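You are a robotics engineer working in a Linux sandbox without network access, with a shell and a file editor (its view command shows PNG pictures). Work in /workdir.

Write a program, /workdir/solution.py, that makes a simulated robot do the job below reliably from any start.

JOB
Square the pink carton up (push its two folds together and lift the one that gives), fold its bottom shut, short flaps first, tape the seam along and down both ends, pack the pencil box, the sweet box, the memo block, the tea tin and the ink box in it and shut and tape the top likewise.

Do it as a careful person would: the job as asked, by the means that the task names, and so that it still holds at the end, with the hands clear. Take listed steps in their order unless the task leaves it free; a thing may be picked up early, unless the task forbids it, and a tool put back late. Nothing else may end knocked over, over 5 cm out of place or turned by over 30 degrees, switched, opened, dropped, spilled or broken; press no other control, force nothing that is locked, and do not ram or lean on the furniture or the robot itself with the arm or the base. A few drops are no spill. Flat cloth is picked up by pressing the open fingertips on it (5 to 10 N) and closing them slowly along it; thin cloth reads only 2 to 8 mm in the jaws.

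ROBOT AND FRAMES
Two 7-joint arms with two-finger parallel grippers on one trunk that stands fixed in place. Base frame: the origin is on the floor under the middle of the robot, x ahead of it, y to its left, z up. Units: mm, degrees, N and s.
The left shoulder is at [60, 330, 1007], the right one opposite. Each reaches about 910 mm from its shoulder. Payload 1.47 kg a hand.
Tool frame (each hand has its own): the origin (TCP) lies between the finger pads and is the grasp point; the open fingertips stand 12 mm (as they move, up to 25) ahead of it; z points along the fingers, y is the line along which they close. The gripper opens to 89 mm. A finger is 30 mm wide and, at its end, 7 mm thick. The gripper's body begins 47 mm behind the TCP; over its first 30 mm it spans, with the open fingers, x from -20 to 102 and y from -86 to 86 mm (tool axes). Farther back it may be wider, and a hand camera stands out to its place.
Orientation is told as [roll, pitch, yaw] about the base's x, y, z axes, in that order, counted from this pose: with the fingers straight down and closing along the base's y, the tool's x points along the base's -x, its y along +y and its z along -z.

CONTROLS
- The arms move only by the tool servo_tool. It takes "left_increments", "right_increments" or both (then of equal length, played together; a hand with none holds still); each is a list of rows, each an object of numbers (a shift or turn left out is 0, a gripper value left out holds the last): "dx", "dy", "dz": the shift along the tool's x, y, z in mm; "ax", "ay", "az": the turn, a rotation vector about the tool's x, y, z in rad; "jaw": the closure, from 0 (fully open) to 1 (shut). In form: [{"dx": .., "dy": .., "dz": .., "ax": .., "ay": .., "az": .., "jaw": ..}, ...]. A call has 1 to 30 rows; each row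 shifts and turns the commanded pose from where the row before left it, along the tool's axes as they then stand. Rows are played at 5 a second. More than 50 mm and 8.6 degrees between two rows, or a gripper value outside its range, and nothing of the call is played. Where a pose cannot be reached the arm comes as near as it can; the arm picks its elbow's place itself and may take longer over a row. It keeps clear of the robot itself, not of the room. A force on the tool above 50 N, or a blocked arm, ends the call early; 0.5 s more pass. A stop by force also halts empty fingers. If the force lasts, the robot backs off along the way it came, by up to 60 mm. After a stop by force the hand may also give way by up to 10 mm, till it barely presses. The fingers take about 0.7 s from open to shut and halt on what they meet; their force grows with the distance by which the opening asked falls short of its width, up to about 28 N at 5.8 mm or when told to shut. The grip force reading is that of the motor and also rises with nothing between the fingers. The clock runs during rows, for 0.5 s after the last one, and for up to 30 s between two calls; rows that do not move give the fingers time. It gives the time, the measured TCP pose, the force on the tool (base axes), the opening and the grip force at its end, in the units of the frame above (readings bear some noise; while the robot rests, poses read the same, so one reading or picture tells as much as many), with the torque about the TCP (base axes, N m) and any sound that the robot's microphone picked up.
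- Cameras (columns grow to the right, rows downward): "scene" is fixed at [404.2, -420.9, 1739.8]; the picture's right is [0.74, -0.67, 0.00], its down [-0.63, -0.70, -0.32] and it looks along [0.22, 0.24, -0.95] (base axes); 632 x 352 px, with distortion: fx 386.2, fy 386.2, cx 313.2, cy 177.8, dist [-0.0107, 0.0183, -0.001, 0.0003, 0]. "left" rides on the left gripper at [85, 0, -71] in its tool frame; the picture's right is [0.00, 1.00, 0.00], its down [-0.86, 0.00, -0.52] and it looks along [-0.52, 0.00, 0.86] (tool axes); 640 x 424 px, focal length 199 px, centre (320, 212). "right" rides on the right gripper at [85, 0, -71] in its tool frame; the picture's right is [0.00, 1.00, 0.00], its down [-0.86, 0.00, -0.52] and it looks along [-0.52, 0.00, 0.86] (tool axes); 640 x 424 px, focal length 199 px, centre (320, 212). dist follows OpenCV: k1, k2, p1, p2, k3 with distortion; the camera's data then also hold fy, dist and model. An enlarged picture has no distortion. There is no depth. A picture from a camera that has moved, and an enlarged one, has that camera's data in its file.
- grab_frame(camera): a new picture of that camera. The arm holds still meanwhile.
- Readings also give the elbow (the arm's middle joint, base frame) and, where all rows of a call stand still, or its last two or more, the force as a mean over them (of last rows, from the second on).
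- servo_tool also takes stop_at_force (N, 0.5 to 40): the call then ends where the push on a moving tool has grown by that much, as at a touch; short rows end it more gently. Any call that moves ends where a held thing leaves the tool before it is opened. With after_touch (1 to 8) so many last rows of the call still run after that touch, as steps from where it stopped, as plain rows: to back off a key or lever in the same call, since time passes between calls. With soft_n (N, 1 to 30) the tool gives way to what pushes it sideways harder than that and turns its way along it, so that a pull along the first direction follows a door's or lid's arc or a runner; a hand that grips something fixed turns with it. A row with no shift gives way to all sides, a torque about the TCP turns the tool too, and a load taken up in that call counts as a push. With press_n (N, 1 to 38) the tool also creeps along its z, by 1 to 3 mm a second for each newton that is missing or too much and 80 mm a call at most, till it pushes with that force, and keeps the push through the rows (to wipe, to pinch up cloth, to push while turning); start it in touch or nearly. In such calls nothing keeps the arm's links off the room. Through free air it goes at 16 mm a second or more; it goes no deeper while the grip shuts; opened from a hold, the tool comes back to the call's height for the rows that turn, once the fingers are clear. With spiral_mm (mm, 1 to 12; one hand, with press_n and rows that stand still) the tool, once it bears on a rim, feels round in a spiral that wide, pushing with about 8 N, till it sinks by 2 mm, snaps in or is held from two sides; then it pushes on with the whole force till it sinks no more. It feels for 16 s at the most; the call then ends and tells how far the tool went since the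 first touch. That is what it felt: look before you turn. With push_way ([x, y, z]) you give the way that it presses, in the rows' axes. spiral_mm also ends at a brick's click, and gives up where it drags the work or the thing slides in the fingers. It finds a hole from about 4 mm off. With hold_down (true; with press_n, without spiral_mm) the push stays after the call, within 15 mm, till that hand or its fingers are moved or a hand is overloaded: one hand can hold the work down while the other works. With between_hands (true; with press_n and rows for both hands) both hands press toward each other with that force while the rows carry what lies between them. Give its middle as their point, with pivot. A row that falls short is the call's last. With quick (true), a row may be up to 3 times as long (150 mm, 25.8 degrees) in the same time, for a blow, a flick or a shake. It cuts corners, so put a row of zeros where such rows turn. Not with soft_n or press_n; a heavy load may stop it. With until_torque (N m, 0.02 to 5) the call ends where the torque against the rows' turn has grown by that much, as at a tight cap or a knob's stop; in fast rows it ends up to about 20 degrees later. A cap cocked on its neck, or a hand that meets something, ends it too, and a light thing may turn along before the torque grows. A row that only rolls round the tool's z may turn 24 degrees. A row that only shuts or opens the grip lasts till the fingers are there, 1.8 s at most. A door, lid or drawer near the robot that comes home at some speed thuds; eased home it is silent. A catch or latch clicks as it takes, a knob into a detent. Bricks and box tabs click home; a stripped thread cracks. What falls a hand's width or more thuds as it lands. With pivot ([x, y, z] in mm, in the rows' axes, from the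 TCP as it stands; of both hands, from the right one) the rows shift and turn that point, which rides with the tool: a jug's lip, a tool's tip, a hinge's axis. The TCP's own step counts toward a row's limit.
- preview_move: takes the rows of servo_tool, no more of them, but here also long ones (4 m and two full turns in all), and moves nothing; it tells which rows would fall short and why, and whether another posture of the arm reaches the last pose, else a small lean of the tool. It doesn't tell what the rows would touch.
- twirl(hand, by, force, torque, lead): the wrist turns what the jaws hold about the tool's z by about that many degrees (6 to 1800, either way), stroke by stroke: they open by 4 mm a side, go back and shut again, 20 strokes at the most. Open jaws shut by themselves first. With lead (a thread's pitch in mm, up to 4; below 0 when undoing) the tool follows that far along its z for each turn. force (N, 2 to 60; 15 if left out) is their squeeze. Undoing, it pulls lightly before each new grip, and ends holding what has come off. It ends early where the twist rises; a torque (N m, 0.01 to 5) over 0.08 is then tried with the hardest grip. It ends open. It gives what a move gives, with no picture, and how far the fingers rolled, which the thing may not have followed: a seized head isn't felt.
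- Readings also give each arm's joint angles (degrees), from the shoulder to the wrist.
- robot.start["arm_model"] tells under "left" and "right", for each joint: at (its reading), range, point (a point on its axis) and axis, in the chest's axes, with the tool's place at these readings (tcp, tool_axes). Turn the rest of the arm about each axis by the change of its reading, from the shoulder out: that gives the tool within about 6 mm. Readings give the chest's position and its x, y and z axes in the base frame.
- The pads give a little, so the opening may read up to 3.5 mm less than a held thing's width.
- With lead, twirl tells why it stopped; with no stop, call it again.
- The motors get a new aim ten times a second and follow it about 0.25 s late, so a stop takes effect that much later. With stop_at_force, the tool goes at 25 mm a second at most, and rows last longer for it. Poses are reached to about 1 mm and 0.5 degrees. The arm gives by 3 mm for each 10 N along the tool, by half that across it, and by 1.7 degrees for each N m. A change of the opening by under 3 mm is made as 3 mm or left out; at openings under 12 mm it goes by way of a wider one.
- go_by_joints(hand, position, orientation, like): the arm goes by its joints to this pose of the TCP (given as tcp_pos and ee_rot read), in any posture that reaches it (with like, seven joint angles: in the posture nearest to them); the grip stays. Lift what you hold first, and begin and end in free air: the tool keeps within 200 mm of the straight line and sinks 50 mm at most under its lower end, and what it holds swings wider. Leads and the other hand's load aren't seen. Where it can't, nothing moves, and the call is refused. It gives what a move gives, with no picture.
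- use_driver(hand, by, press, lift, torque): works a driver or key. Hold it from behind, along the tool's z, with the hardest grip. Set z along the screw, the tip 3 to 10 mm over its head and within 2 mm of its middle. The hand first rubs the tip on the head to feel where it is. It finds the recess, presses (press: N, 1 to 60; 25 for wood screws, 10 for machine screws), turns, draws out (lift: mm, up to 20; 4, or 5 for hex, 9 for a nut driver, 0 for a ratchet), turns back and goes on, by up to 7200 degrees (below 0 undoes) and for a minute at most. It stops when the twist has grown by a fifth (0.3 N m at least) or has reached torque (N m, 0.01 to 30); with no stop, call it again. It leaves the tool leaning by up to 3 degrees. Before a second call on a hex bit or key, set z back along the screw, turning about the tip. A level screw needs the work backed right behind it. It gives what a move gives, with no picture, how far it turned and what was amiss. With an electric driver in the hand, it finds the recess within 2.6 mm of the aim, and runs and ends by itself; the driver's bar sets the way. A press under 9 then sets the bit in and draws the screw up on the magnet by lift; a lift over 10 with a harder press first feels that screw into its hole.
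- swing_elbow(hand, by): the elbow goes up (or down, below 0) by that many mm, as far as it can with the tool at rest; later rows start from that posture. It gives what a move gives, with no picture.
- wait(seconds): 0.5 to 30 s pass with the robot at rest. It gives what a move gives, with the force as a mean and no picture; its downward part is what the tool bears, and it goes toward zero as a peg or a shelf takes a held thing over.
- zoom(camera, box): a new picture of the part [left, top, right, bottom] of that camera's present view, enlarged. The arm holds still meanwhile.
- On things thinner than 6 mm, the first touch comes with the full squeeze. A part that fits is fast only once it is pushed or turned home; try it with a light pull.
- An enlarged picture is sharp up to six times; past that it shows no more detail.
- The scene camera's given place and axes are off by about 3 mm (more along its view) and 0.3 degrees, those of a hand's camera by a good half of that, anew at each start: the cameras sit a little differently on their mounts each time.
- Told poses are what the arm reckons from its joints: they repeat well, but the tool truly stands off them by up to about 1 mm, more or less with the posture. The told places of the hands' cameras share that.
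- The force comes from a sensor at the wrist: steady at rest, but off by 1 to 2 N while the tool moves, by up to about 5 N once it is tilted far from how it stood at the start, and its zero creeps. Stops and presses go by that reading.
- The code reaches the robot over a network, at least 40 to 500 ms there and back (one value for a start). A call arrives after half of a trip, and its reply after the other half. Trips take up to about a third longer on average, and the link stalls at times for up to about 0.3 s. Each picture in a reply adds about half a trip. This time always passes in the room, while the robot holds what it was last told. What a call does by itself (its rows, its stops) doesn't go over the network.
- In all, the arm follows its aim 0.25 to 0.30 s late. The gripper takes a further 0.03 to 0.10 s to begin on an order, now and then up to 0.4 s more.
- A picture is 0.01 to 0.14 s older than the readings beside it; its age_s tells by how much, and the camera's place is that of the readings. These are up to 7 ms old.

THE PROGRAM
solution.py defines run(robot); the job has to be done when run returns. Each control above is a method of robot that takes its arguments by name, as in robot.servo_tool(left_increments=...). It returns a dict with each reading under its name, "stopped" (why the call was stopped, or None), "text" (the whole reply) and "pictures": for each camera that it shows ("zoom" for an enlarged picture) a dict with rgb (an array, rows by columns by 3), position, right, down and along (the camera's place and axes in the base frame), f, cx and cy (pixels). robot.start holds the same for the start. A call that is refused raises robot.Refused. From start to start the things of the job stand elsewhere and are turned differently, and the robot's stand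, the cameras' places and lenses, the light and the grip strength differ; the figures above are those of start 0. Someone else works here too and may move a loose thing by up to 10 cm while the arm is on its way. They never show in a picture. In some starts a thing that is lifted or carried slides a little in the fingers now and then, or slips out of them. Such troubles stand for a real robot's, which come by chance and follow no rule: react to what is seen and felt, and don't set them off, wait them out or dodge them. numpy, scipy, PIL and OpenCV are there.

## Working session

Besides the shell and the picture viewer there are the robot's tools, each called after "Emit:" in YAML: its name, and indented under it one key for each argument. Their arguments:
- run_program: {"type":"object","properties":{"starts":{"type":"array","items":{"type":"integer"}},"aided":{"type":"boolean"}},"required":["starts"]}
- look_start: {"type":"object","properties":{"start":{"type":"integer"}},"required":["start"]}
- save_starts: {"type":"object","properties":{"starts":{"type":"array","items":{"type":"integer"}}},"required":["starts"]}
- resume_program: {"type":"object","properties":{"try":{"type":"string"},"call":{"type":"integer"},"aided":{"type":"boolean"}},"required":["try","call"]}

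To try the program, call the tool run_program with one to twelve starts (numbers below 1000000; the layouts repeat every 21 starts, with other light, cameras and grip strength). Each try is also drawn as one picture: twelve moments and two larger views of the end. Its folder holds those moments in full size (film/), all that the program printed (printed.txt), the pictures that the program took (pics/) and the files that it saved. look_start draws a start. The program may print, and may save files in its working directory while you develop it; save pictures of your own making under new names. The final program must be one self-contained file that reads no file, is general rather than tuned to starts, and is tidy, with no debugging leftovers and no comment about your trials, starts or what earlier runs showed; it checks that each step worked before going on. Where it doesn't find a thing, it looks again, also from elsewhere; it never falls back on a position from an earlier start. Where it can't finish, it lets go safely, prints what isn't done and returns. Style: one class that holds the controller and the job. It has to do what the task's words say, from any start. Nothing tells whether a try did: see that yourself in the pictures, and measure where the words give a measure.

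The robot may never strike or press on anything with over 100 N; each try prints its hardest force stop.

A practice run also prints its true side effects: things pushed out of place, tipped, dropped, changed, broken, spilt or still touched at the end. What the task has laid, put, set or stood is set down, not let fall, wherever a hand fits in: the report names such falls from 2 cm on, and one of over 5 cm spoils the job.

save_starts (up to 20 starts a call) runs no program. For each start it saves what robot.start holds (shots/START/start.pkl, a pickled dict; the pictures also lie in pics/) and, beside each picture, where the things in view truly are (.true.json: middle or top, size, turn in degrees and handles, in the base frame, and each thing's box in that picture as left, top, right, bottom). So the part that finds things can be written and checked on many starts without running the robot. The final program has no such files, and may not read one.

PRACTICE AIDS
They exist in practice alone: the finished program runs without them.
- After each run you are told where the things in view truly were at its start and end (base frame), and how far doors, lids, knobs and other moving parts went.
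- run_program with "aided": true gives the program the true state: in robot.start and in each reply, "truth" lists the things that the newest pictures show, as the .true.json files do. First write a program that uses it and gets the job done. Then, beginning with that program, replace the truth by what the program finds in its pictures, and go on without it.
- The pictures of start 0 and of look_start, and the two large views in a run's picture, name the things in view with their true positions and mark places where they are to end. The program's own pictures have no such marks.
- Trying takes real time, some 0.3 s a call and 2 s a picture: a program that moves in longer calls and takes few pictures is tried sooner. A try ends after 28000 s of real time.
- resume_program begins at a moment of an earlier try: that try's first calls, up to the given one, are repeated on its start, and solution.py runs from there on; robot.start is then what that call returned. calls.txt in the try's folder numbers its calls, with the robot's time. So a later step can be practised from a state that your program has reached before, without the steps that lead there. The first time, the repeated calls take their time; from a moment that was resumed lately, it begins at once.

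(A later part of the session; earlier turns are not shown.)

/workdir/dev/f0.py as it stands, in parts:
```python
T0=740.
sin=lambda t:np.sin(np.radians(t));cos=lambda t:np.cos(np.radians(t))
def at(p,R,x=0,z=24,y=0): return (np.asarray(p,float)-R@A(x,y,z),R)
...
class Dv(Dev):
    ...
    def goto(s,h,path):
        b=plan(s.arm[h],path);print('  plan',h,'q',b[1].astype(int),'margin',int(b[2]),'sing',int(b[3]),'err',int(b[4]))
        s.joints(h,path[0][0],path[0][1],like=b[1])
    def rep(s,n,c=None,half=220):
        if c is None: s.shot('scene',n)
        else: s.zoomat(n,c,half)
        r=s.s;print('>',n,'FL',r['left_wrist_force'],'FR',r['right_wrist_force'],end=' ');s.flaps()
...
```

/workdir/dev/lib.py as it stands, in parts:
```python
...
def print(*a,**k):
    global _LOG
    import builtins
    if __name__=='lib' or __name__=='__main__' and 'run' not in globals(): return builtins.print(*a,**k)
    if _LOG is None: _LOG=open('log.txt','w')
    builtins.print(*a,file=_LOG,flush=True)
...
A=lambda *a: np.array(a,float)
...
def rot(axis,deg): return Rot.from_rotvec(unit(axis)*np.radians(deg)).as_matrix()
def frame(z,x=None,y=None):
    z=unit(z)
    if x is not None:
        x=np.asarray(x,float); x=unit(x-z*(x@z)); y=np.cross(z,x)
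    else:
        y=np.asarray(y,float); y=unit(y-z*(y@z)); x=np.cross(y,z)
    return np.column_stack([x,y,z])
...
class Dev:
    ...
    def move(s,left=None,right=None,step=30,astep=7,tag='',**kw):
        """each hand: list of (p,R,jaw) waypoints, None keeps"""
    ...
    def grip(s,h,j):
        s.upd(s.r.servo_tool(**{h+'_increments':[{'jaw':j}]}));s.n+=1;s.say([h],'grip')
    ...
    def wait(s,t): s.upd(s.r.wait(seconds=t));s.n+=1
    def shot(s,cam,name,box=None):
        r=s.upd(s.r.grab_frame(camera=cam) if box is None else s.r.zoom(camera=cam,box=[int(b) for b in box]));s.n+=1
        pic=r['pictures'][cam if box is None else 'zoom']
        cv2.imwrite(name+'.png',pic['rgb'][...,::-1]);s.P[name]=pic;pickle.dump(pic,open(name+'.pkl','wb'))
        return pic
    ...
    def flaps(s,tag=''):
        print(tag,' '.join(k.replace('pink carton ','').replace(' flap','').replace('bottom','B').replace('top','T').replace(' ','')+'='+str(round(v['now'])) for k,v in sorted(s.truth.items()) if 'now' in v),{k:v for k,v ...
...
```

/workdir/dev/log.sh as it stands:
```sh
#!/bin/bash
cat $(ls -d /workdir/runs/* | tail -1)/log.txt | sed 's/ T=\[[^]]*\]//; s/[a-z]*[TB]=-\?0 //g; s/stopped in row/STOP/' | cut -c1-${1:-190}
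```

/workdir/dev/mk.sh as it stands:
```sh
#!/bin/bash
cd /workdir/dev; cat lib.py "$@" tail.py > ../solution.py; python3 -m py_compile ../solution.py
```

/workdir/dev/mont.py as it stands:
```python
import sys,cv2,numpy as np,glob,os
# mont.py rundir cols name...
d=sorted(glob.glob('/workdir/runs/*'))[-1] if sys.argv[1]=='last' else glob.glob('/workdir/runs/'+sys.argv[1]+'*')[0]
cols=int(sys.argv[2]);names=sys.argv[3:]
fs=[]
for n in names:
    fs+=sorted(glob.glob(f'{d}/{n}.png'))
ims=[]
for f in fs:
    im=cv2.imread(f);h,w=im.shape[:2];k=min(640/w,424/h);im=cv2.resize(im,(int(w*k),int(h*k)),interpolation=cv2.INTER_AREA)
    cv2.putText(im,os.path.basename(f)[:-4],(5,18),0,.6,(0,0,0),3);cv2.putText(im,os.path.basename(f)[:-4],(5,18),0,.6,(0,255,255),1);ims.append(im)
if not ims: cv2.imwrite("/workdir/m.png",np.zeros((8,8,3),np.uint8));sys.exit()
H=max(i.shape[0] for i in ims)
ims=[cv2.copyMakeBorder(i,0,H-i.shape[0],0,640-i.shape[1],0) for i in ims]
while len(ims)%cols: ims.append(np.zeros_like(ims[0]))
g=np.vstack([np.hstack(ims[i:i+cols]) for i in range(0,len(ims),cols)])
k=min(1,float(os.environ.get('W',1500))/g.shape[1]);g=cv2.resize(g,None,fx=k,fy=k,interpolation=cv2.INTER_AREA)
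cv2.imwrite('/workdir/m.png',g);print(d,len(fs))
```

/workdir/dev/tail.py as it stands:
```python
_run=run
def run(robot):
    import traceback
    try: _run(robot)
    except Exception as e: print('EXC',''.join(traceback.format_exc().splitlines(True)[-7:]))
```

```bash
cd /workdir; dev/log.sh 260; python3 dev/mont.py last 3 a45 a90 r90 a115 r115 r115h a135 r135 r135w
```

```text
> s0 FL [-0.7, 0.5, 1.2] FR [-0.5, -0.3, -0.3]
 backwall=90 leftwall=90 rightwall=90 {'centre': [528.0, -40.0, 866.0], 'yaw': -90.0, 'tilt': 90}
pink carton {'name': 'pink carton', 'centre': [528.0, -40.0, 866.0], 'size': [210.0, 101.0, 4.0], 'yaw': -90.0, 'tilt': 90, 'foot_top_z': [816.0, 917.0]}
pink carton inside {'name': 'pink carton inside', 'top': [605.0, -41.0, 911.0], 'size': [198.0, 138.0], 'yaw': -90.0}
pink carton right bottom flap {'name': 'pink carton right bottom flap', 'centre': [605.0, -147.0, 951.0], 'handles': [[581.0, -147.0, 981.0]], 'moves': 'turns', 'axis': [-1.0, 0.0, 0.0], 'pivot': [605.0, -147.0, 913.0], 'now': 0.0, 'shut_open': [90.0, 0.0]}
pink carton left bottom flap {'name': 'pink carton left bottom flap', 'centre': [606.0, 67.0, 951.0], 'handles': [[630.0, 67.0, 981.0]], 'moves': 'turns', 'axis': [1.0, 0.0, 0.0], 'pivot': [606.0, 66.0, 913.0], 'now': -0.0, 'shut_open': [90.0, 0.0]}
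pink carton right wall {'name': 'pink carton right wall', 'centre': [605.0, -147.0, 866.0], 'moves': 'turns', 'axis': [0.0, 0.0, 1.0], 'pivot': [530.0, -145.0, 866.0], 'now': 90.3, 'shut_open': [90.0, 0.0]}
pink carton left wall {'name': 'pink carton left wall', 'centre': [606.0, 66.0, 866.0], 'moves': 'turns', 'axis': [0.0, 0.0, 1.0], 'pivot': [681.0, 65.0, 866.0], 'now': 90.3, 'shut_open': [90.0, 0.0]}
pink carton front bottom flap {'name': 'pink carton front bottom flap', 'centre': [528.0, -40.0, 955.0], 'handles': [[529.0, -6.0, 985.0]], 'moves': 'turns', 'axis': [0.01, 1.0, 0.0], 'pivot': [528.0, -40.0, 917.0], 'now': 0.0, 'shut_open': [90.0, 0.0]}
pink carton back bottom flap {'name': 'pink carton back bottom flap', 'centre': [682.0, -40.0, 955.0], 'handles': [[682.0, -74.0, 985.0]], 'moves': 'turns', 'axis': [-0.01, -1.0, 0.0], 'pivot': [682.0, -40.0, 917.0], 'now': 0.0, 'shut_open': [90.0, 0.0]}
pink carton right top flap {'name': 'pink carton right top flap', 'centre': [605.0, -147.0, 782.0], 'handles': [[605.0, -147.0, 752.0]], 'moves': 'turns', 'axis': [1.0, 0.0, 0.0], 'pivot': [605.0, -147.0, 820.0], 'now': -0.0, 'shut_open': [90.0, 0.0]}
pink carton left top flap {'name': 'pink carton left top flap', 'centre': [606.0, 66.0, 782.0], 'handles': [[606.0, 66.0, 752.0]], 'moves': 'turns', 'axis': [-1.0, 0.0, 0.0], 'pivot': [606.0, 66.0, 820.0], 'now': 0.0, 'shut_open': [90.0, 0.0]}
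pink carton back wall {'name': 'pink carton back wall', 'centre': [682.0, -40.0, 866.0], 'moves': 'turns', 'axis': [0.0, 0.0, 1.0], 'pivot': [680.0, -145.0, 866.0], 'now': 89.7, 'shut_open': [90.0, 0.0]}
  plan left q [12 13 -8 90 27 75 87] margin 77 sing 52 err 0
#3 joints t=123.1 l p=[605.6 183.5 1044.6] rpy=[0.2 -25.1 -90.1] F=[-0.2 0.2 0.6] w=53.1 q=11,13,-7,90,27,75,87 
  plan right q [  6  13 -11  90  28  79  79] margin 79 sing 54 err 0
#4 joints t=127.0 r p=[605.1 -263.2 1044.1] rpy=[0.1 -24.9 89.9] F=[-0.1 0.1 0.1] w=53.1 q=6,13,-11,90,28,79,79 
#5  t=128.5 l p=[604.6 112.4 989.0] rpy=[-0.1 -25.1 -90.0] F=[-0.2 0.4 1.2] w=18.1 q=16,17,-4,95,28,64,91 
#5  t=128.5 r p=[605.3 -193.1 989.5] rpy=[0.1 -24.9 90.0] F=[-0.4 0.0 0.0] w=18.1 q=11,15,-8,97,29,68,83 
#6  t=131.7 l p=[604.9 44.5 978.5] rpy=[-0.1 -25.0 -89.9] F=[0.0 3.7 1.7] w=18.1 q=21,21,-1,91,27,60,97 
#6  t=131.7 r p=[606.2 -125.5 979.1] rpy=[0.0 -24.8 90.0] F=[-0.2 -4.0 0.7] w=18.1 q=16,17,-5,96,29,63,89 
> a45 FL [0.0, 3.7, 1.7] FR [-0.2, -4.0, 0.7]
 backwall=90 leftB=47 leftwall=90 rightB=43 rightwall=90 {'centre': [529.0, -36.0, 866.0], 'yaw': -90.0, 'tilt': 90}
#8  t=134.7 l p=[605.7 23.1 945.3] rpy=[0.1 -25.0 -90.0] F=[0.2 2.6 4.6] w=18.1 q=23,24,-1,93,28,56,97 
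#8  t=134.7 r p=[606.6 -102.7 946.7] rpy=[-0.2 -24.9 90.2] F=[0.6 -2.5 4.8] w=18.1 q=18,19,-4,98,30,58,89 
> a90 FL [0.2, 2.6, 4.6] FR [0.6, -2.5, 4.8]
 backwall=90 leftB=88 leftwall=90 rightB=88 rightwall=90 {'centre': [530.0, -36.0, 866.0], 'yaw': -90.0, 'tilt': 90}
#10  t=138.8 l p=[604.1 112.9 988.1] rpy=[-0.2 -25.1 -89.9] F=[-0.2 0.0 0.7] w=18.1 q=16,17,-3,95,28,64,91 
#10  t=138.8 r p=[604.6 -192.8 988.9] rpy=[0.1 -25.0 90.0] F=[-0.3 0.0 0.1] w=18.1 q=11,14,-7,97,29,68,83 
> r90 FL [-0.2, 0.0, 0.7] FR [-0.3, 0.0, 0.1]
 backwall=90 leftB=46 leftwall=90 rightB=45 rightwall=90 {'centre': [529.0, -36.0, 866.0], 'yaw': -90.0, 'tilt': 90}
#12  t=144.6 l p=[604.3 20.6 924.5] rpy=[-0.1 -25.1 -90.1] F=[-0.3 0.3 4.0] w=18.1 q=22,25,0,94,29,53,96 
#12  t=144.6 r p=[605.3 -100.6 925.9] rpy=[-0.1 -25.0 90.2] F=[-0.2 -0.4 4.4] w=18.1 q=17,20,-3,100,30,56,87 
> a115 FL [-0.3, 0.3, 4.0] FR [-0.2, -0.4, 4.4]
 backwall=90 leftB=113 leftwall=90 rightB=116 rightwall=90 {'centre': [529.0, -37.0, 866.0], 'yaw': -90.0, 'tilt': 90}
#14  t=148.8 l p=[604.3 112.5 987.8] rpy=[-0.2 -25.1 -89.9] F=[-0.2 0.0 0.6] w=18.1 q=16,17,-3,95,28,64,91 
#14  t=148.8 r p=[604.6 -192.9 988.6] rpy=[0.1 -25.0 90.1] F=[-0.5 -0.1 0.1] w=18.1 q=11,14,-7,97,29,68,83 
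> r115 FL [-0.2, 0.0, 0.6] FR [-0.5, -0.1, 0.1]
 backwall=90 leftB=60 leftwall=90 rightB=62 rightwall=90 {'centre': [529.0, -37.0, 866.0], 'yaw': -90.0, 'tilt': 90}
> r115w FL [-0.1, 0.0, 0.5] FR [-0.3, 0.4, 0.1]
 backwall=90 leftB=60 leftwall=90 rightB=62 rightwall=90 {'centre': [529.0, -37.0, 866.0], 'yaw': -90.0, 'tilt': 90}
#18  t=166.0 l p=[603.8 21.1 923.4] rpy=[-0.1 -25.1 -90.1] F=[0.2 0.4 4.3] w=18.1 q=22,25,0,94,29,53,96 
#18  t=166.0 r p=[604.9 -100.2 924.5] rpy=[0.0 -25.0 90.2] F=[-0.4 0.0 4.2] w=18.1 q=17,21,-2,100,30,55,87 
> a115h FL [0.6, 0.2, 3.6] FR [-0.4, -0.1, 3.7]
 backwall=90 leftB=115 leftwall=90 rightB=118 rightwall=90 {'centre': [529.0, -37.0, 866.0], 'yaw': -90.0, 'tilt': 90}
#21  t=181.1 l p=[604.1 113.5 987.7] rpy=[-0.1 -25.1 -89.9] F=[0.0 -0.2 0.4] w=18.1 q=15,17,-3,95,28,64,91 
#21  t=181.1 r p=[605.1 -192.9 987.5] rpy=[0.1 -25.0 90.0] F=[-0.2 0.4 -0.1] w=18.1 q=10,15,-6,98,28,68,83 
> r115h FL [0.0, -0.2, 0.4] FR [-0.2, 0.4, -0.1]
 backwall=90 leftB=69 leftwall=90 rightB=71 rightwall=90 {'centre': [528.0, -37.0, 866.0], 'yaw': -90.0, 'tilt': 90}
#23  t=186.9 l p=[604.0 21.6 921.5] rpy=[-0.1 -25.1 -90.1] F=[1.0 -0.2 3.4] w=18.5 q=22,25,0,94,29,53,96 
#23  t=186.9 r p=[605.0 -100.5 923.4] rpy=[0.0 -25.0 90.2] F=[-0.4 -0.1 3.6] w=18.1 q=17,21,-2,100,30,55,87 
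#24  t=189.1 l p=[604.1 25.4 905.9] rpy=[-0.1 -25.2 -90.1] F=[0.2 -0.8 3.4] w=18.1 q=21,26,0,96,29,51,94 
#24  t=189.1 r p=[604.5 -103.8 906.8] rpy=[0.0 -25.1 90.2] F=[0.2 1.1 2.8] w=18.1 q=16,21,-2,102,31,53,86 
> a135 FL [0.2, -0.8, 3.4] FR [0.2, 1.1, 2.8]
 backwall=90 leftB=133 leftwall=90 rightB=136 rightwall=90 {'centre': [529.0, -37.0, 866.0], 'yaw': -90.0, 'tilt': 90}
#26  t=193.5 l p=[604.2 113.2 986.8] rpy=[-0.2 -25.1 -89.9] F=[0.2 0.0 0.6] w=18.1 q=15,17,-2,95,28,64,91 
#26  t=193.5 r p=[604.8 -193.4 987.6] rpy=[0.1 -25.0 90.0] F=[-0.2 -0.1 0.1] w=18.1 q=10,14,-6,98,28,68,83 
> r135 FL [0.2, 0.0, 0.6] FR [-0.2, -0.1, 0.1]
 backwall=90 leftB=76 leftwall=90 rightB=78 rightwall=90 {'centre': [528.0, -37.0, 866.0], 'yaw': -90.0, 'tilt': 90}
> r135w FL [0.0, 0.0, 0.3] FR [-0.1, 0.0, -0.1]
 backwall=90 leftB=76 leftwall=90 rightB=78 rightwall=90 {'centre': [528.0, -37.0, 866.0], 'yaw': -90.0, 'tilt': 90}
/workdir/runs/026_start2 9
```

View /workdir/m.png

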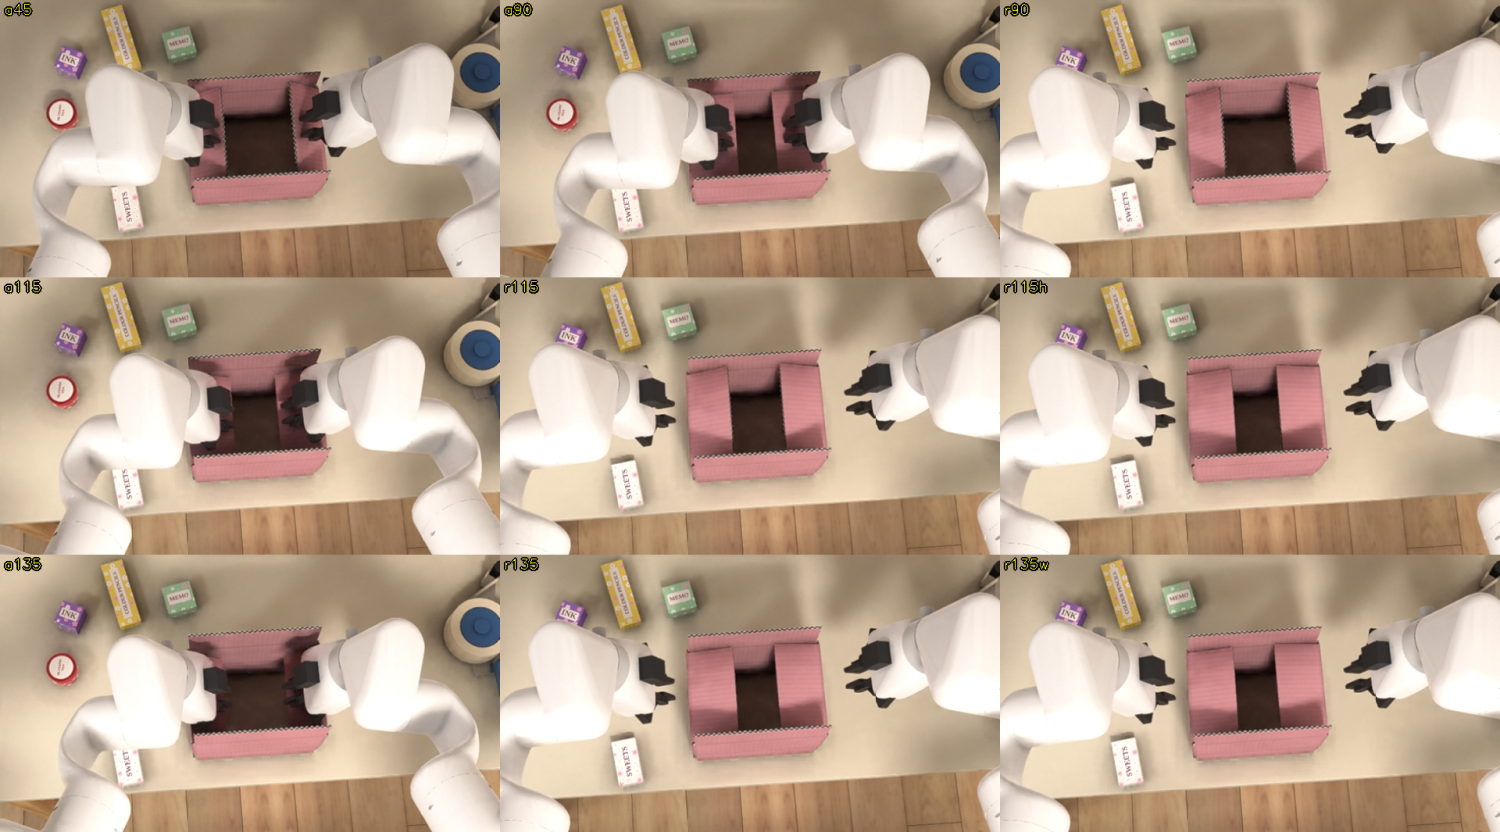

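```bash
cd /workdir
tail -2 runs/026_start2/calls.txt
cat > dev/g2.py <<'E'
def fpose(c,n,half,hz,th,r=55,tau=25,off=0):
    R=frame(-Z*cos(tau)-n*sin(tau),x=n)
    dd=Z*cos(th)-n*sin(th);m=n*cos(th)+Z*sin(th)
    p=c+n*half+hz*Z+r*dd+(1.5+off+16*abs(R[:,0]@m))*m
    return at(p,R,0,24)
def box(d):
    t=d.truth['pink carton inside'];return A(*t['top'][:2],T0),rot(Z,t['yaw'])@X
def run(robot):
    d=Dv(robot)
    c=A(605,-37,T0);N={'left':Y,'right':-Y};hz=173
    F=lambda h,th,off=0,r=55:fpose(c,N[h],106.5,hz,th,r=r,off=off)
    d.strict=False
    d.move(**{h:[F(h,t) for t in np.linspace(0,135,14)] for h in N},step=15);d.wait(10);d.rep('a135',c+170*Z)
    d.move(**{h:[F(h,x) for x in np.linspace(135,45,8)]+[F(h,0,90,130)] for h in N},step=15);d.rep('r135',c+170*Z)
    d.strict=True
    d.move(left=(A(500,300,1050),None))
    c,a=box(d);c1=A(590,-50,T0)
    def pin(k,dz=0):
        n=rot(Z,180+75*k)@X
        return (c+(c1-c)*k+n*77+(228+dz)*Z,frame(-Z,x=np.cross(Z,n)))
    d.goto('right',[pin(0,70)]+[pin(k) for k in np.linspace(0,1,6)]+[pin(1,70)])
    d.move(right=[pin(0,70)+(.5,),pin(0)]);d.grip('right',1);d.rep('pin',c+170*Z)
    d.move(right=[pin(k) for k in np.linspace(0,1,16)],step=12,astep=5);d.rep('pin1',c+170*Z)
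    d.grip('right',.5);d.move(right=pin(1,80));d.rep('pin2',c+170*Z)
    c,a=box(d);print(c,a)
    n=np.cross(Z,a);n*=np.sign(n[1]);N={'left':n,'right':-n}
    F=lambda h,th,off=0,r=50:fpose(c,N[h],77,177,th,r=r,off=off,tau=30)
    for h in N: d.goto(h,[F(h,0,70,130),F(h,0,20),F(h,45),F(h,90),F(h,120)])
    d.move(**{h:[F(h,0,20)+(.5,)] for h in N})
    d.strict=False
    def go(a,b,step=10):
        d.move(**{h:[F(h,t) for t in np.linspace(a,b,int(abs(b-a)/10)+2)] for h in N},step=step)
    go(0,60);d.rep('l60',c+170*Z)
    go(60,90,5);d.rep('l90',c+170*Z)
    go(90,105,3);d.rep('l105',c+170*Z)
    go(105,120,3);d.rep('l120',c+170*Z)
    d.wait(15);d.rep('l120w',c+170*Z)
    go(120,40);d.move(**{h:F(h,0,90,130) for h in N});d.rep('lr',c+170*Z)
    d.shot('right','rcam');d.shot('left','lcam')
E
dev/mk.sh f0.py g2.py
```

```text
69 214.8 s wait
70 215.2 s zoom
```

Emit:
resume_program:
  try: "026_start2"
  call: 70
  aided: true

```text
start 2: the program ran to its end; ended at 301 s after 35 calls; force stops 2, the hardest at 54 N; side effects: none; picture: runs/027_start2/film.png
truly, at the start (base frame, mm): pink carton middle [630.0, -36.0, 742.0], turned -84.0 degrees; pencil box middle [842.0, 185.0, 751.0], turned 14.0 degrees; pink carton inside top [586.0, -41.0, 818.0], turned -84.0 degrees; sweet box middle [531.0, 186.0, 753.0], turned 8.0 degrees; memo block middle [824.0, 79.0, 755.0], turned -78.0 degrees; tea tin middle [704.0, 294.0, 759.0], turned -9.0 degrees; ink box middle [801.0, 277.0, 760.0], turned -114.0 degrees; pink carton back bottom flap middle [558.0, -195.0, 751.0], turned to 0.0 degrees (shut 90.0, open 0.0); pink carton front bottom flap middle [542.0, -46.0, 742.0], turned to 0.0 degrees (shut 90.0, open 0.0); pink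 carton left bottom flap middle [543.0, -16.0, 748.0], turned to 0.0 degrees (shut 90.0, open 0.0); pink carton back wall middle [647.0, -185.0, 751.0], turned to 178.0 degrees (shut 90.0, open 0.0); pink carton left wall middle [627.0, -6.0, 748.0], turned to 2.0 degrees (shut 90.0, open 0.0); pink carton back top flap middle [735.0, -176.0, 751.0], turned to 0.0 degrees (shut 90.0, open 0.0); pink carton left top flap middle [711.0, 3.0, 748.0], turned to 0.0 degrees (shut 90.0, open 0.0); pink carton front top flap middle [719.0, -27.0, 742.0], turned to 0.0 degrees (shut 90.0, open 0.0)
truly, at the end (base frame, mm): pink carton middle [581.0, -118.0, 866.0], turned -14.0 degrees; pencil box middle [842.0, 185.0, 751.0], turned 14.0 degrees; pink carton inside top [599.0, -43.0, 911.0], turned -14.0 degrees; sweet box middle [531.0, 186.0, 753.0], turned 8.0 degrees; memo block middle [824.0, 79.0, 755.0], turned -78.0 degrees; tea tin middle [704.0, 294.0, 759.0], turned -9.0 degrees; pink carton back bottom flap middle [616.0, 0.0, 940.0], turned to 53.2 degrees (shut 90.0, open 0.0); pink carton front bottom flap middle [588.0, -88.0, 940.0], turned to 53.2 degrees (shut 90.0, open 0.0); pink carton back wall middle [624.0, 30.0, 866.0], turned to 92.6 degrees (shut 90.0, open 0.0); pink carton left bottom flap middle [535.0, -29.0, 914.0], turned to 88.8 degrees (shut 90.0, open 0.0); pink carton right bottom flap middle [669.0, -58.0, 914.0], turned to 88.8 degrees (shut 90.0, open 0.0); pink carton left wall middle [498.0, -18.0, 866.0], turned to 87.4 degrees (shut 90.0, open 0.0); pink carton right wall middle [706.0, -69.0, 866.0], turned to 87.4 degrees (shut 90.0, open 0.0); pink carton back top flap middle [623.0, 29.0, 778.0], turned to 1.8 degrees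 (shut 90.0, open 0.0); pink carton front top flap middle [581.0, -118.0, 778.0], turned to -0.7 degrees (shut 90.0, open 0.0); pink carton left top flap middle [498.0, -18.0, 782.0], turned to 0.0 degrees (shut 90.0, open 0.0)
truly, parts that move: pink carton back bottom flap turns from 90 (shut) to 0 (open) degrees: 0 at the start, 0 to 90.4 on the way, 53.2 at the end; pink carton front bottom flap turns from 90 (shut) to 0 (open) degrees: 0 at the start, 0 to 90.3 on the way, 53.2 at the end; pink carton left bottom flap turns from 90 (shut) to 0 (open) degrees: 0 at the start, 0 to 133.3 on the way, 88.8 at the end; pink carton back wall turns from 90 (shut) to 0 (open) degrees: 178 at the start, 89.7 to 178 on the way, 92.6 at the end; pink carton left wall turns from 90 (shut) to 0 (open) degrees: 2 at the start, 2 to 90.3 on the way, 87.4 at the end; pink carton back top flap turns from 90 (shut) to 0 (open) degrees: 0 at the start, 0 to 4.2 on the way, 1.8 at the end; pink carton left top flap turns from 90 (shut) to 0 (open) degrees: 0 at the start, 0 to 0 on the way, 0 at the end; pink carton front top flap turns from 90 (shut) to 0 (open) degrees: 0 at the start, -3.2 to 1.3 on the way, -0.7 at the end
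```

```bash
cd /workdir; dev/log.sh 200; python3 dev/mont.py last 3 r135 pin pin1 l60 l90 l120 lr rcam lcam
```

```text
#1  t=219.4 l p=[605.3 27.9 909.7] rpy=[0.0 -25.1 -90.1] F=[-0.1 -0.6 3.5] w=18.1 q=21,26,0,96,29,51,94 
#1  t=219.4 r p=[604.8 -102.1 908.6] rpy=[0.1 -25.2 90.1] F=[-0.2 0.8 2.3] w=18.1 q=16,22,-1,101,31,53,86 
> a135 FL [0.1, -0.8, 3.3] FR [0.0, 2.0, 1.6]
 backwall=90 leftB=133 leftwall=90 rightB=134 rightwall=90 {'centre': [529.0, -38.0, 866.0], 'yaw': -90.0, 'tilt': 90}
#5  t=236.1 l p=[605.1 185.6 1064.9] rpy=[-0.1 -25.0 -90.0] F=[0.0 -0.2 0.1] w=18.1 q=10,13,-6,87,27,78,88 
#5  t=236.1 r p=[605.3 -259.9 1065.1] rpy=[0.0 -25.1 90.0] F=[-0.1 0.2 0.0] w=18.1 q=4,13,-8,86,27,82,81 
> r135 FL [0.0, -0.2, 0.1] FR [-0.1, 0.2, 0.0]
 backwall=90 leftB=80 leftwall=90 rightB=80 rightwall=90 {'centre': [528.0, -38.0, 866.0], 'yaw': -90.0, 'tilt': 90}
#7  t=238.8 l p=[499.6 299.5 1050.9] rpy=[0.0 -25.0 -90.0] F=[-0.2 0.0 0.4] w=18.1 q=3,-6,-11,112,24,78,76 
  plan right q [ 34  14  -2  87   0  78 121] margin 53 sing 66 err 0
#8 joints t=241.0 r p=[528.3 -38.0 1038.3] rpy=[-0.2 0.1 89.9] F=[-0.3 0.2 -0.1] w=18.1 q=31,14,0,87,0,78,122 
#9  t=242.6 r p=[527.4 -37.8 968.7] rpy=[0.3 0.0 90.0] F=[-0.2 0.1 0.4] w=44.1 q=31,15,0,96,0,67,122 
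#10 grip t=244.1 r p=[527.1 -38.0 967.8] rpy=[0.3 0.0 90.0] F=[-0.2 0.5 0.0] w=3.6 q=31,15,0,96,0,67,122 
> pin FL [0.0, -0.1, 0.2] FR [-0.2, 0.5, 0.0]
 backwall=90 frontT=1 leftB=80 leftwall=90 rightB=80 rightwall=90 {'centre': [527.0, -38.0, 866.0], 'yaw': -90.0, 'tilt': 90}
#12  t=250.0 r p=[569.7 -124.0 968.2] rpy=[0.0 -0.1 164.9] F=[-1.1 0.3 1.1] w=3.6 q=18,15,4,97,-1,67,37 
> pin1 FL [-0.2, -0.1, 0.1] FR [-1.1, 0.3, 1.1]
 backwall=92 leftB=80 leftwall=88 rightB=80 rightwall=88 {'centre': [570.0, -124.0, 867.0], 'yaw': -15.0, 'tilt': 90}
#14 grip t=252.0 r p=[569.6 -124.2 967.4] rpy=[0.0 0.0 164.9] F=[-0.2 0.1 -0.1] w=44.1 q=18,15,4,97,-1,67,37 
#15  t=253.4 r p=[569.7 -124.7 1047.0] rpy=[0.1 -0.1 165.0] F=[0.1 0.4 -0.6] w=44.1 q=18,14,4,85,-1,80,37 
> pin2 FL [-0.1, -0.1, 0.2] FR [0.1, 0.4, -0.6]
 backwall=92 leftB=80 leftwall=88 rightB=80 rightwall=88 {'centre': [570.0, -124.0, 866.0], 'yaw': -15.0, 'tilt': 90}
[590. -50. 740.] [ 1.  -0.3  0. ]
  plan left q [11 29 -4 64 32 90 81] margin 67 sing 63 err 0
#17 joints t=256.3 l p=[635.2 118.0 1067.6] rpy=[-0.1 -29.8 -104.8] F=[-0.3 -0.2 0.4] w=18.1 q=10,29,-2,64,30,89,82 
  plan right q [  8  -4  -7 111  30  67  95] margin 62 sing 41 err 0
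#18 joints t=258.7 r p=[545.2 -218.5 1068.3] rpy=[-0.2 -30.1 75.0] F=[-0.2 -0.1 0.4] w=44.1 q=7,-4,-6,111,30,67,95 
#19  t=260.5 l p=[621.8 70.2 987.6] rpy=[0.2 -30.2 -105.2] F=[-0.2 0.0 0.1] w=44.1 q=16,28,-3,79,33,75,79 
#19  t=260.5 r p=[557.3 -169.6 987.1] rpy=[0.2 -29.9 74.9] F=[-0.4 0.2 0.3] w=44.1 q=10,1,-2,118,34,53,93 
#20  t=263.4 l p=[621.5 36.5 986.5] rpy=[1.1 -28.9 -104.4] F=[0.8 4.4 3.2] w=43.7 q=20,29,-2,78,31,72,83 STOP 9 (right hand): the force on t
#20  t=263.4 r p=[583.0 -128.5 984.5] rpy=[-1.0 -30.0 74.5] F=[-2.9 -5.3 3.8] w=44.7 q=13,6,0,112,34,49,98 STOP 9 (right hand): the force on t
   >> stops so far: 1, the hardest at 54 N
> l60 FL [0.8, 4.4, 3.2] FR [-2.9, -5.3, 3.8]
 backB=18 backT=2 backwall=90 frontB=18 frontT=-1 leftB=81 leftwall=90 rightB=81 rightwall=90 {'centre': [589.0, -121.0, 866.0], 'yaw': -14.0, 'tilt': 90}
#22  t=267.1 l p=[620.9 32.4 984.8] rpy=[1.5 -28.8 -104.3] F=[0.5 4.3 3.2] w=44.3 q=20,28,-2,79,31,70,83 STOP 12 (left hand): the force on t
#22  t=267.1 r p=[585.0 -124.6 982.3] rpy=[-1.8 -30.2 74.3] F=[-2.9 -4.9 4.0] w=44.7 q=13,6,0,113,34,47,99 STOP 12 (left hand): the force on t
   >> stops so far: 2, the hardest at 54 N
> l90 FL [0.5, 4.3, 3.2] FR [-2.9, -4.9, 4.0]
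 backB=23 backT=1 backwall=90 frontB=23 leftB=83 leftwall=90 rightB=83 rightwall=90 {'centre': [591.0, -122.0, 866.0], 'yaw': -14.0, 'tilt': 90}
#24  t=273.4 l p=[601.5 -14.0 945.4] rpy=[0.6 -30.0 -105.1] F=[-1.1 6.0 14.5] w=45.6 q=23,30,0,83,33,64,83 
#24  t=273.4 r p=[586.2 -88.6 946.5] rpy=[-1.6 -29.8 74.9] F=[0.6 -7.1 13.2] w=45.1 q=15,11,2,113,35,42,99 
   >> stops so far: 2, the hardest at 54 N
> l105 FL [-1.1, 6.0, 14.5] FR [0.6, -7.1, 13.2]
 backB=90 backT=4 backwall=91 frontB=90 frontT=-3 leftB=90 leftwall=89 rightB=90 rightwall=89 {'centre': [586.0, -117.0, 866.0], 'yaw': -14.0, 'tilt': 90}
#26  t=275.8 l p=[601.9 -13.9 944.9] rpy=[0.6 -30.1 -105.3] F=[-4.8 8.5 27.1] w=47.2 q=23,31,0,82,33,65,83 
#26  t=275.8 r p=[586.4 -88.3 945.8] rpy=[-2.0 -30.1 75.2] F=[-2.8 -7.4 27.1] w=47.2 q=15,11,2,113,36,41,98 
   >> stops so far: 2, the hardest at 54 N
> l120 FL [-4.8, 8.5, 27.1] FR [-2.8, -7.4, 27.1]
 backB=90 backT=4 backwall=91 frontB=90 frontT=-3 leftB=90 leftwall=89 rightB=90 rightwall=89 {'centre': [586.0, -116.0, 866.0], 'yaw': -14.0, 'tilt': 90}
> l120w FL [-4.5, 8.4, 27.0] FR [-2.9, -6.9, 27.1]
 backB=90 backT=4 backwall=91 frontB=90 frontT=-3 leftB=90 leftwall=89 rightB=90 rightwall=89 {'centre': [586.0, -116.0, 866.0], 'yaw': -14.0, 'tilt': 90}
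   (held-thing stop, resuming)
#31  t=297.1 l p=[606.2 10.8 978.8] rpy=[-0.3 -29.9 -104.9] F=[-0.1 -0.1 0.1] w=44.1 q=21,29,-1,80,32,71,84 
#31  t=297.1 r p=[573.5 -109.8 977.9] rpy=[0.2 -30.0 75.0] F=[-0.3 0.1 0.2] w=44.1 q=13,6,1,113,34,49,99 
   >> stops so far: 2, the hardest at 54 N
#32  t=299.3 l p=[640.1 137.7 1065.9] rpy=[-0.3 -29.9 -105.0] F=[-0.1 0.0 0.1] w=44.1 q=9,30,-3,63,31,91,80 
#32  t=299.3 r p=[539.1 -237.4 1065.3] rpy=[0.2 -30.0 75.1] F=[-0.4 0.1 0.2] w=44.1 q=5,-5,-6,112,30,68,93 
   >> stops so far: 2, the hardest at 54 N
> lr FL [-0.1, 0.0, 0.1] FR [-0.4, 0.1, 0.2]
 backB=53 backT=2 backwall=93 frontB=53 frontT=-1 leftB=89 leftwall=87 rightB=89 rightwall=87 {'centre': [581.0, -118.0, 866.0], 'yaw': -14.0, 'tilt': 90}
/workdir/runs/027_start2 9
```

View /workdir/m.png

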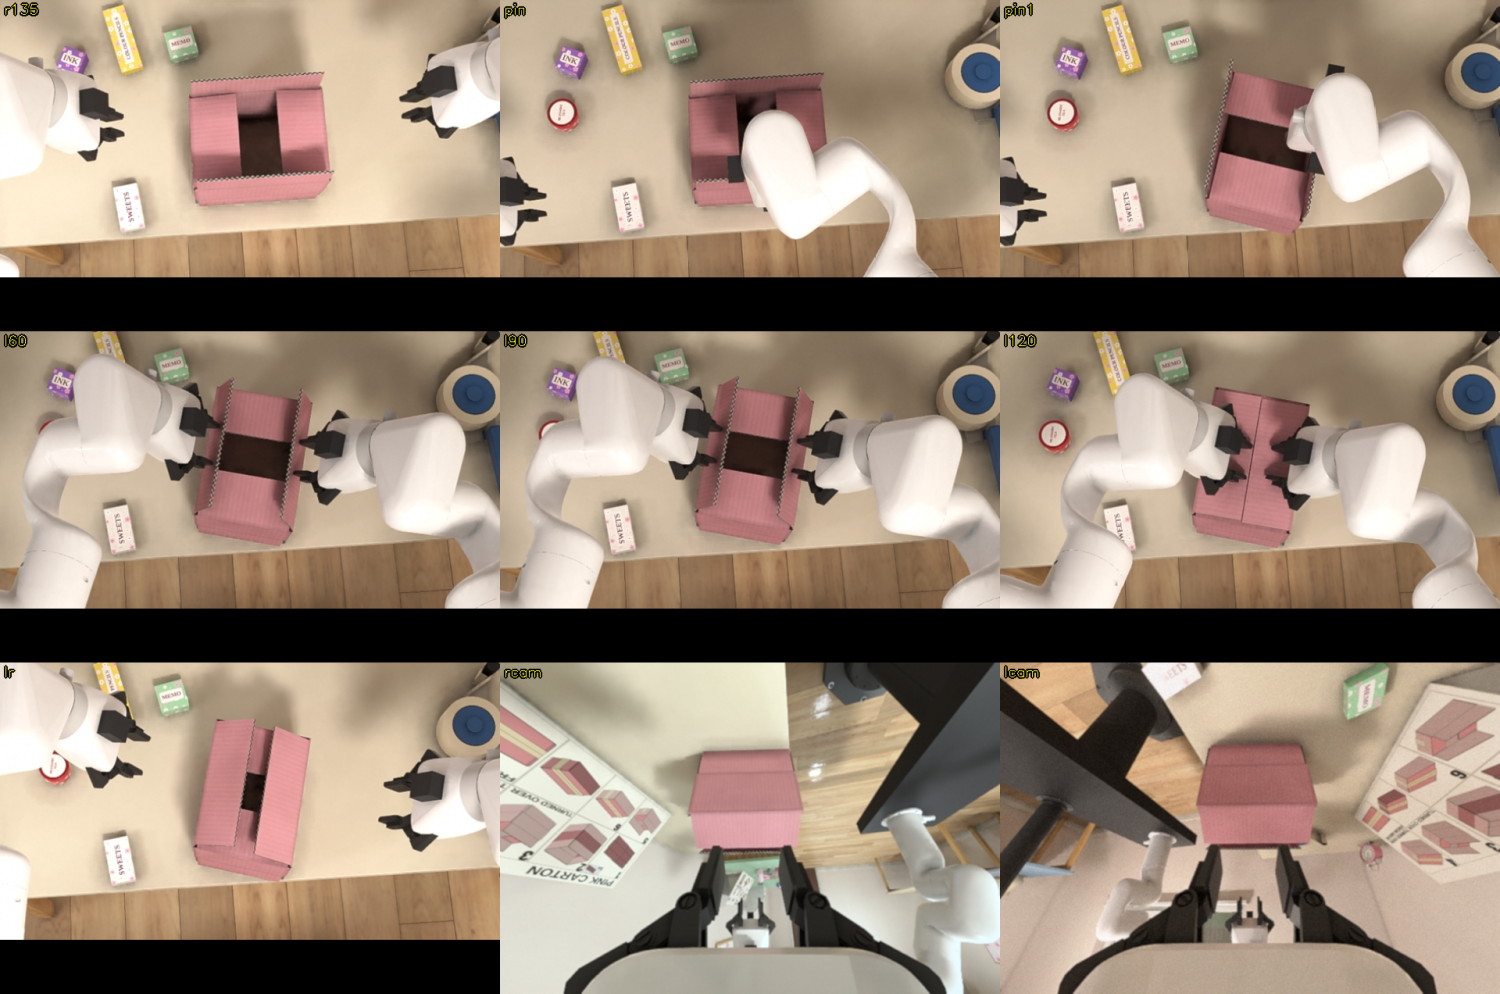

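```bash
cd /workdir
cat dev/e10.py; cat dev/iktape.py | head -70; tail -2 runs/027_start2/calls.txt; ls runs/017_start7 runs/019_start7 runs/012_start7 | head -80; ls start0/pics
```

```text
def gunR(s,lam):
    t=np.radians(lam);u=-np.cos(t)*Z-np.sin(t)*s;w=np.cross(Z,s);return np.column_stack([u,np.cross(w,u),w])
def run(robot):
    d=Dev(robot)
    gam=np.radians(42)
    Rg=frame(A(np.sin(gam),0,-np.cos(gam)),x=X);pg=A(40,0,4)
    def T(c,lam,s=-X):
        Gw=gunR(s,lam);return (c+Gw@(pg-A(234,-35,0)),Gw@Rg)
    c0=A(680,-470,752)
    Rl=frame(-Y-.25*Z,x=Z)
    d.move(right=T(c0+40*Z,30),left=(A(700,0,900),Rl))
    def stroke(n,c0,lam,s,dz,L):
        d.move(right=T(c0+20*Z,lam,s))
        d.move(right=T(c0-dz*Z,lam,s),step=3,tag='press');d.wait(1)
        d.move(right=T(c0-dz*Z+s*L,lam,s),step=5,tag='pull')
        d.zoomat(n,c0+s*L/2,120)
        d.move(right=T(c0+20*Z+s*L,lam,s),step=5,tag='lift')
    stroke('a',A(790,-300,765),30,-X,10,60)
    stroke('b',A(760,-300,765),55,-X,10,60)
    stroke('c',A(700,-300,765),55,-X,10,-60)
    stroke('d',A(620,-300,765),5,-X,5,60)
    stroke('e',A(620,-300,765),-15,-X,5,60)
    d.move(right=T(A(600,-380,800),30))
    stroke('f',A(560,-380,765),30,unit(Y-X),8,40)
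    d.move(right=T(A(700,-500,850),30))
    d.zoomat('g',A(660,-300,750),150)
import sys,pickle;sys.path.insert(0,'/workdir/dev')
from lib import *
st=pickle.load(open('/workdir/shots/2/start.pkl','rb'))
AR={h:Arm(st['arm_model'][h]) for h in('left','right')}
def gunR(s,lam):
    t=np.radians(lam);u=-np.cos(t)*Z-np.sin(t)*s;w=np.cross(Z,s);return np.column_stack([u,np.cross(w,u),w])
gam=np.radians(42);Rg=frame(A(np.sin(gam),0,-np.cos(gam)),x=X);pg=A(40,0,4)
def T(c,lam,s):
    Gw=gunR(s,lam);return (c+Gw@(pg-A(234,-35,0)),Gw@Rg)
def path(c,psi,H):
    s=rot(Z,psi)@X;o=A(c[0],c[1],H)
    return [T(o+s*k+Z*z,l,s) for k,z,l in((-135,-50,3),(-117,-50,3),(-117,12,3),(-60,12,15),(0,12,30),(60,12,42),(117,12,52),(117,-50,52),(140,-50,52),(117,-50,35))]
if __name__=='__main__':
  for psi in (90,105,120,135,150,165,180):
    for x in (570,600,630):
        row=[]
        for y in (0,-60,-120,-180):
            worst=0;Q=[]
            for H in(915,843):
                q=A(-40,30,38,90,30,70,60)
                for p,R in path((x,y),psi,H):
                    q,e=AR['right'].ik(p,R,q,it=100,margin=5);worst=max(worst,e);Q.append(q)
            Q=np.array(Q);row.append(f'e{worst:3.0f} q4 {Q[:,3].min():3.0f}..{Q[:,3].max():3.0f} q6 {Q[:,5].min():3.0f}..{Q[:,5].max():3.0f}')
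        print(psi,x,' | '.join(row))
104 300.1 s grab_frame
105 300.7 s grab_frame
runs/012_start7:
calls.txt
end.pkl
end.png
film
film.png
log.txt
o120.pkl
o120.png
o135.pkl
o135.png
o150.pkl
o150.png
pics
press.pkl
press.png
printed.txt
r120.pkl
r120.png
r135.pkl
r135.png
r150.pkl
r150.png
send.pkl
send.png
so120.pkl
so120.png
so135.pkl
so135.png
so150.pkl
so150.png
solution.py
spress.pkl
spress.png

runs/017_start7:
_sc.pkl
_sc.png
calls.txt
film
film.png
log.txt
p0.pkl
p0.png
p1.pkl
p1.png
p2.pkl
p2.png
p3.pkl
p3.png
p4.pkl
p4.png
p5.pkl
p5.png
pics
printed.txt
s0.pkl
s0.png
solution.py

runs/019_start7:
_sc.pkl
_sc.png
a.pkl
a.png
b.pkl
b.png
c.pkl
c.png
calls.txt
d.pkl
d.png
e.pkl
e.png
f.pkl
f.png
film
film.png
g.pkl
g.png
000_left.json
000_left.png
000_right.json
000_right.png
000_scene.json
000_scene.png
```

```bash
cd /workdir; cat dev/e9.py; ls runs/016_start7 runs/003_start0 runs/004_start0 runs/014_start7 runs/015_start7| grep png | tr '\n' ' '; python3 dev/mont.py 017 3 p0 p1 p3 s0
```

```text
def gunR(s,lam):
    t=np.radians(lam);u=-np.cos(t)*Z-np.sin(t)*s;w=np.cross(Z,s);return np.column_stack([u,np.cross(w,u),w])
def run(robot):
    d=Dev(robot)
    g=d.truth['blue tape gun'];print(g)
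    hp=A(*g['handles'][0]);G=rot(Z,g['yaw'])
    gam=np.radians(42)
    Rg=frame(A(np.sin(gam),0,-np.cos(gam)),x=X);pg=A(40,0,4)
    R=G@Rg;p=hp+G@pg
    d.joints('right',p+140*Z,R,like=[-15,10,0,130,0,60,0])
    d.move(right=[(p+60*Z,R,.45),(p,R)]);d.shot('right','a0')
    d.grip('right',1);d.shot('right','a1');print(d.truth['blue tape gun'])
    d.move(right=(p+20*Z,R),step=10);d.shot('right','a2');print(d.truth['blue tape gun'])
    d.move(right=(p+200*Z,R));d.wait(1);d.say(['right']);d.shot('right','a3');print(d.truth['blue tape gun'])
    s=-X
    def T(c,lam):
        Gw=gunR(s,lam);return (c+Gw@(pg-A(234,-35,0)),Gw@Rg)
    c0=A(680,-470,752)
    d.move(right=T(c0+80*Z,30));d.shot('right','a4');print(d.truth['blue tape gun'])
    Rl=frame(-Y-.35*Z,x=Z)@rot(Y,20)
    Rl=frame(-Y-.1*Z,x=Z)
    d.joints('left',A(600,-200,880),Rl,like=[60,40,0,60,0,30,0])
    d.move(left=(A(620,-290,820),Rl))
    d.shot('left','l0')
    d.move(right=T(c0+15*Z,30))
    d.move(right=T(c0-10*Z,30),step=2,stop_at_force=3)
    d.zoomat('l1',c0,80,'left')
    d.zoomat('s',c0,150)
a.png a2.png a2z.png az.png b.png bz.png c.png c2.png c2z.png cz.png d.png dz.png e.png ez.png f.png film.png fz.png a0.png a1.png a2.png a3.png b0.png b0z.png b1.png b1z.png b2.png b2z.png film.png s.png _sc.png film.png press.png spress.png _sc.png film.png lo45.png lo80.png lr45.png lr80.png o105.png o120.png o135.png o30.png o60.png o90.png press.png r105.png r120.png r135.png r30.png r60.png r90.png slo45.png slo80.png so120.png spress.png a0.png a1.png a2.png a3.png a4.png film.png l0.png l1.png s.png /workdir/runs/017_start7 4
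```

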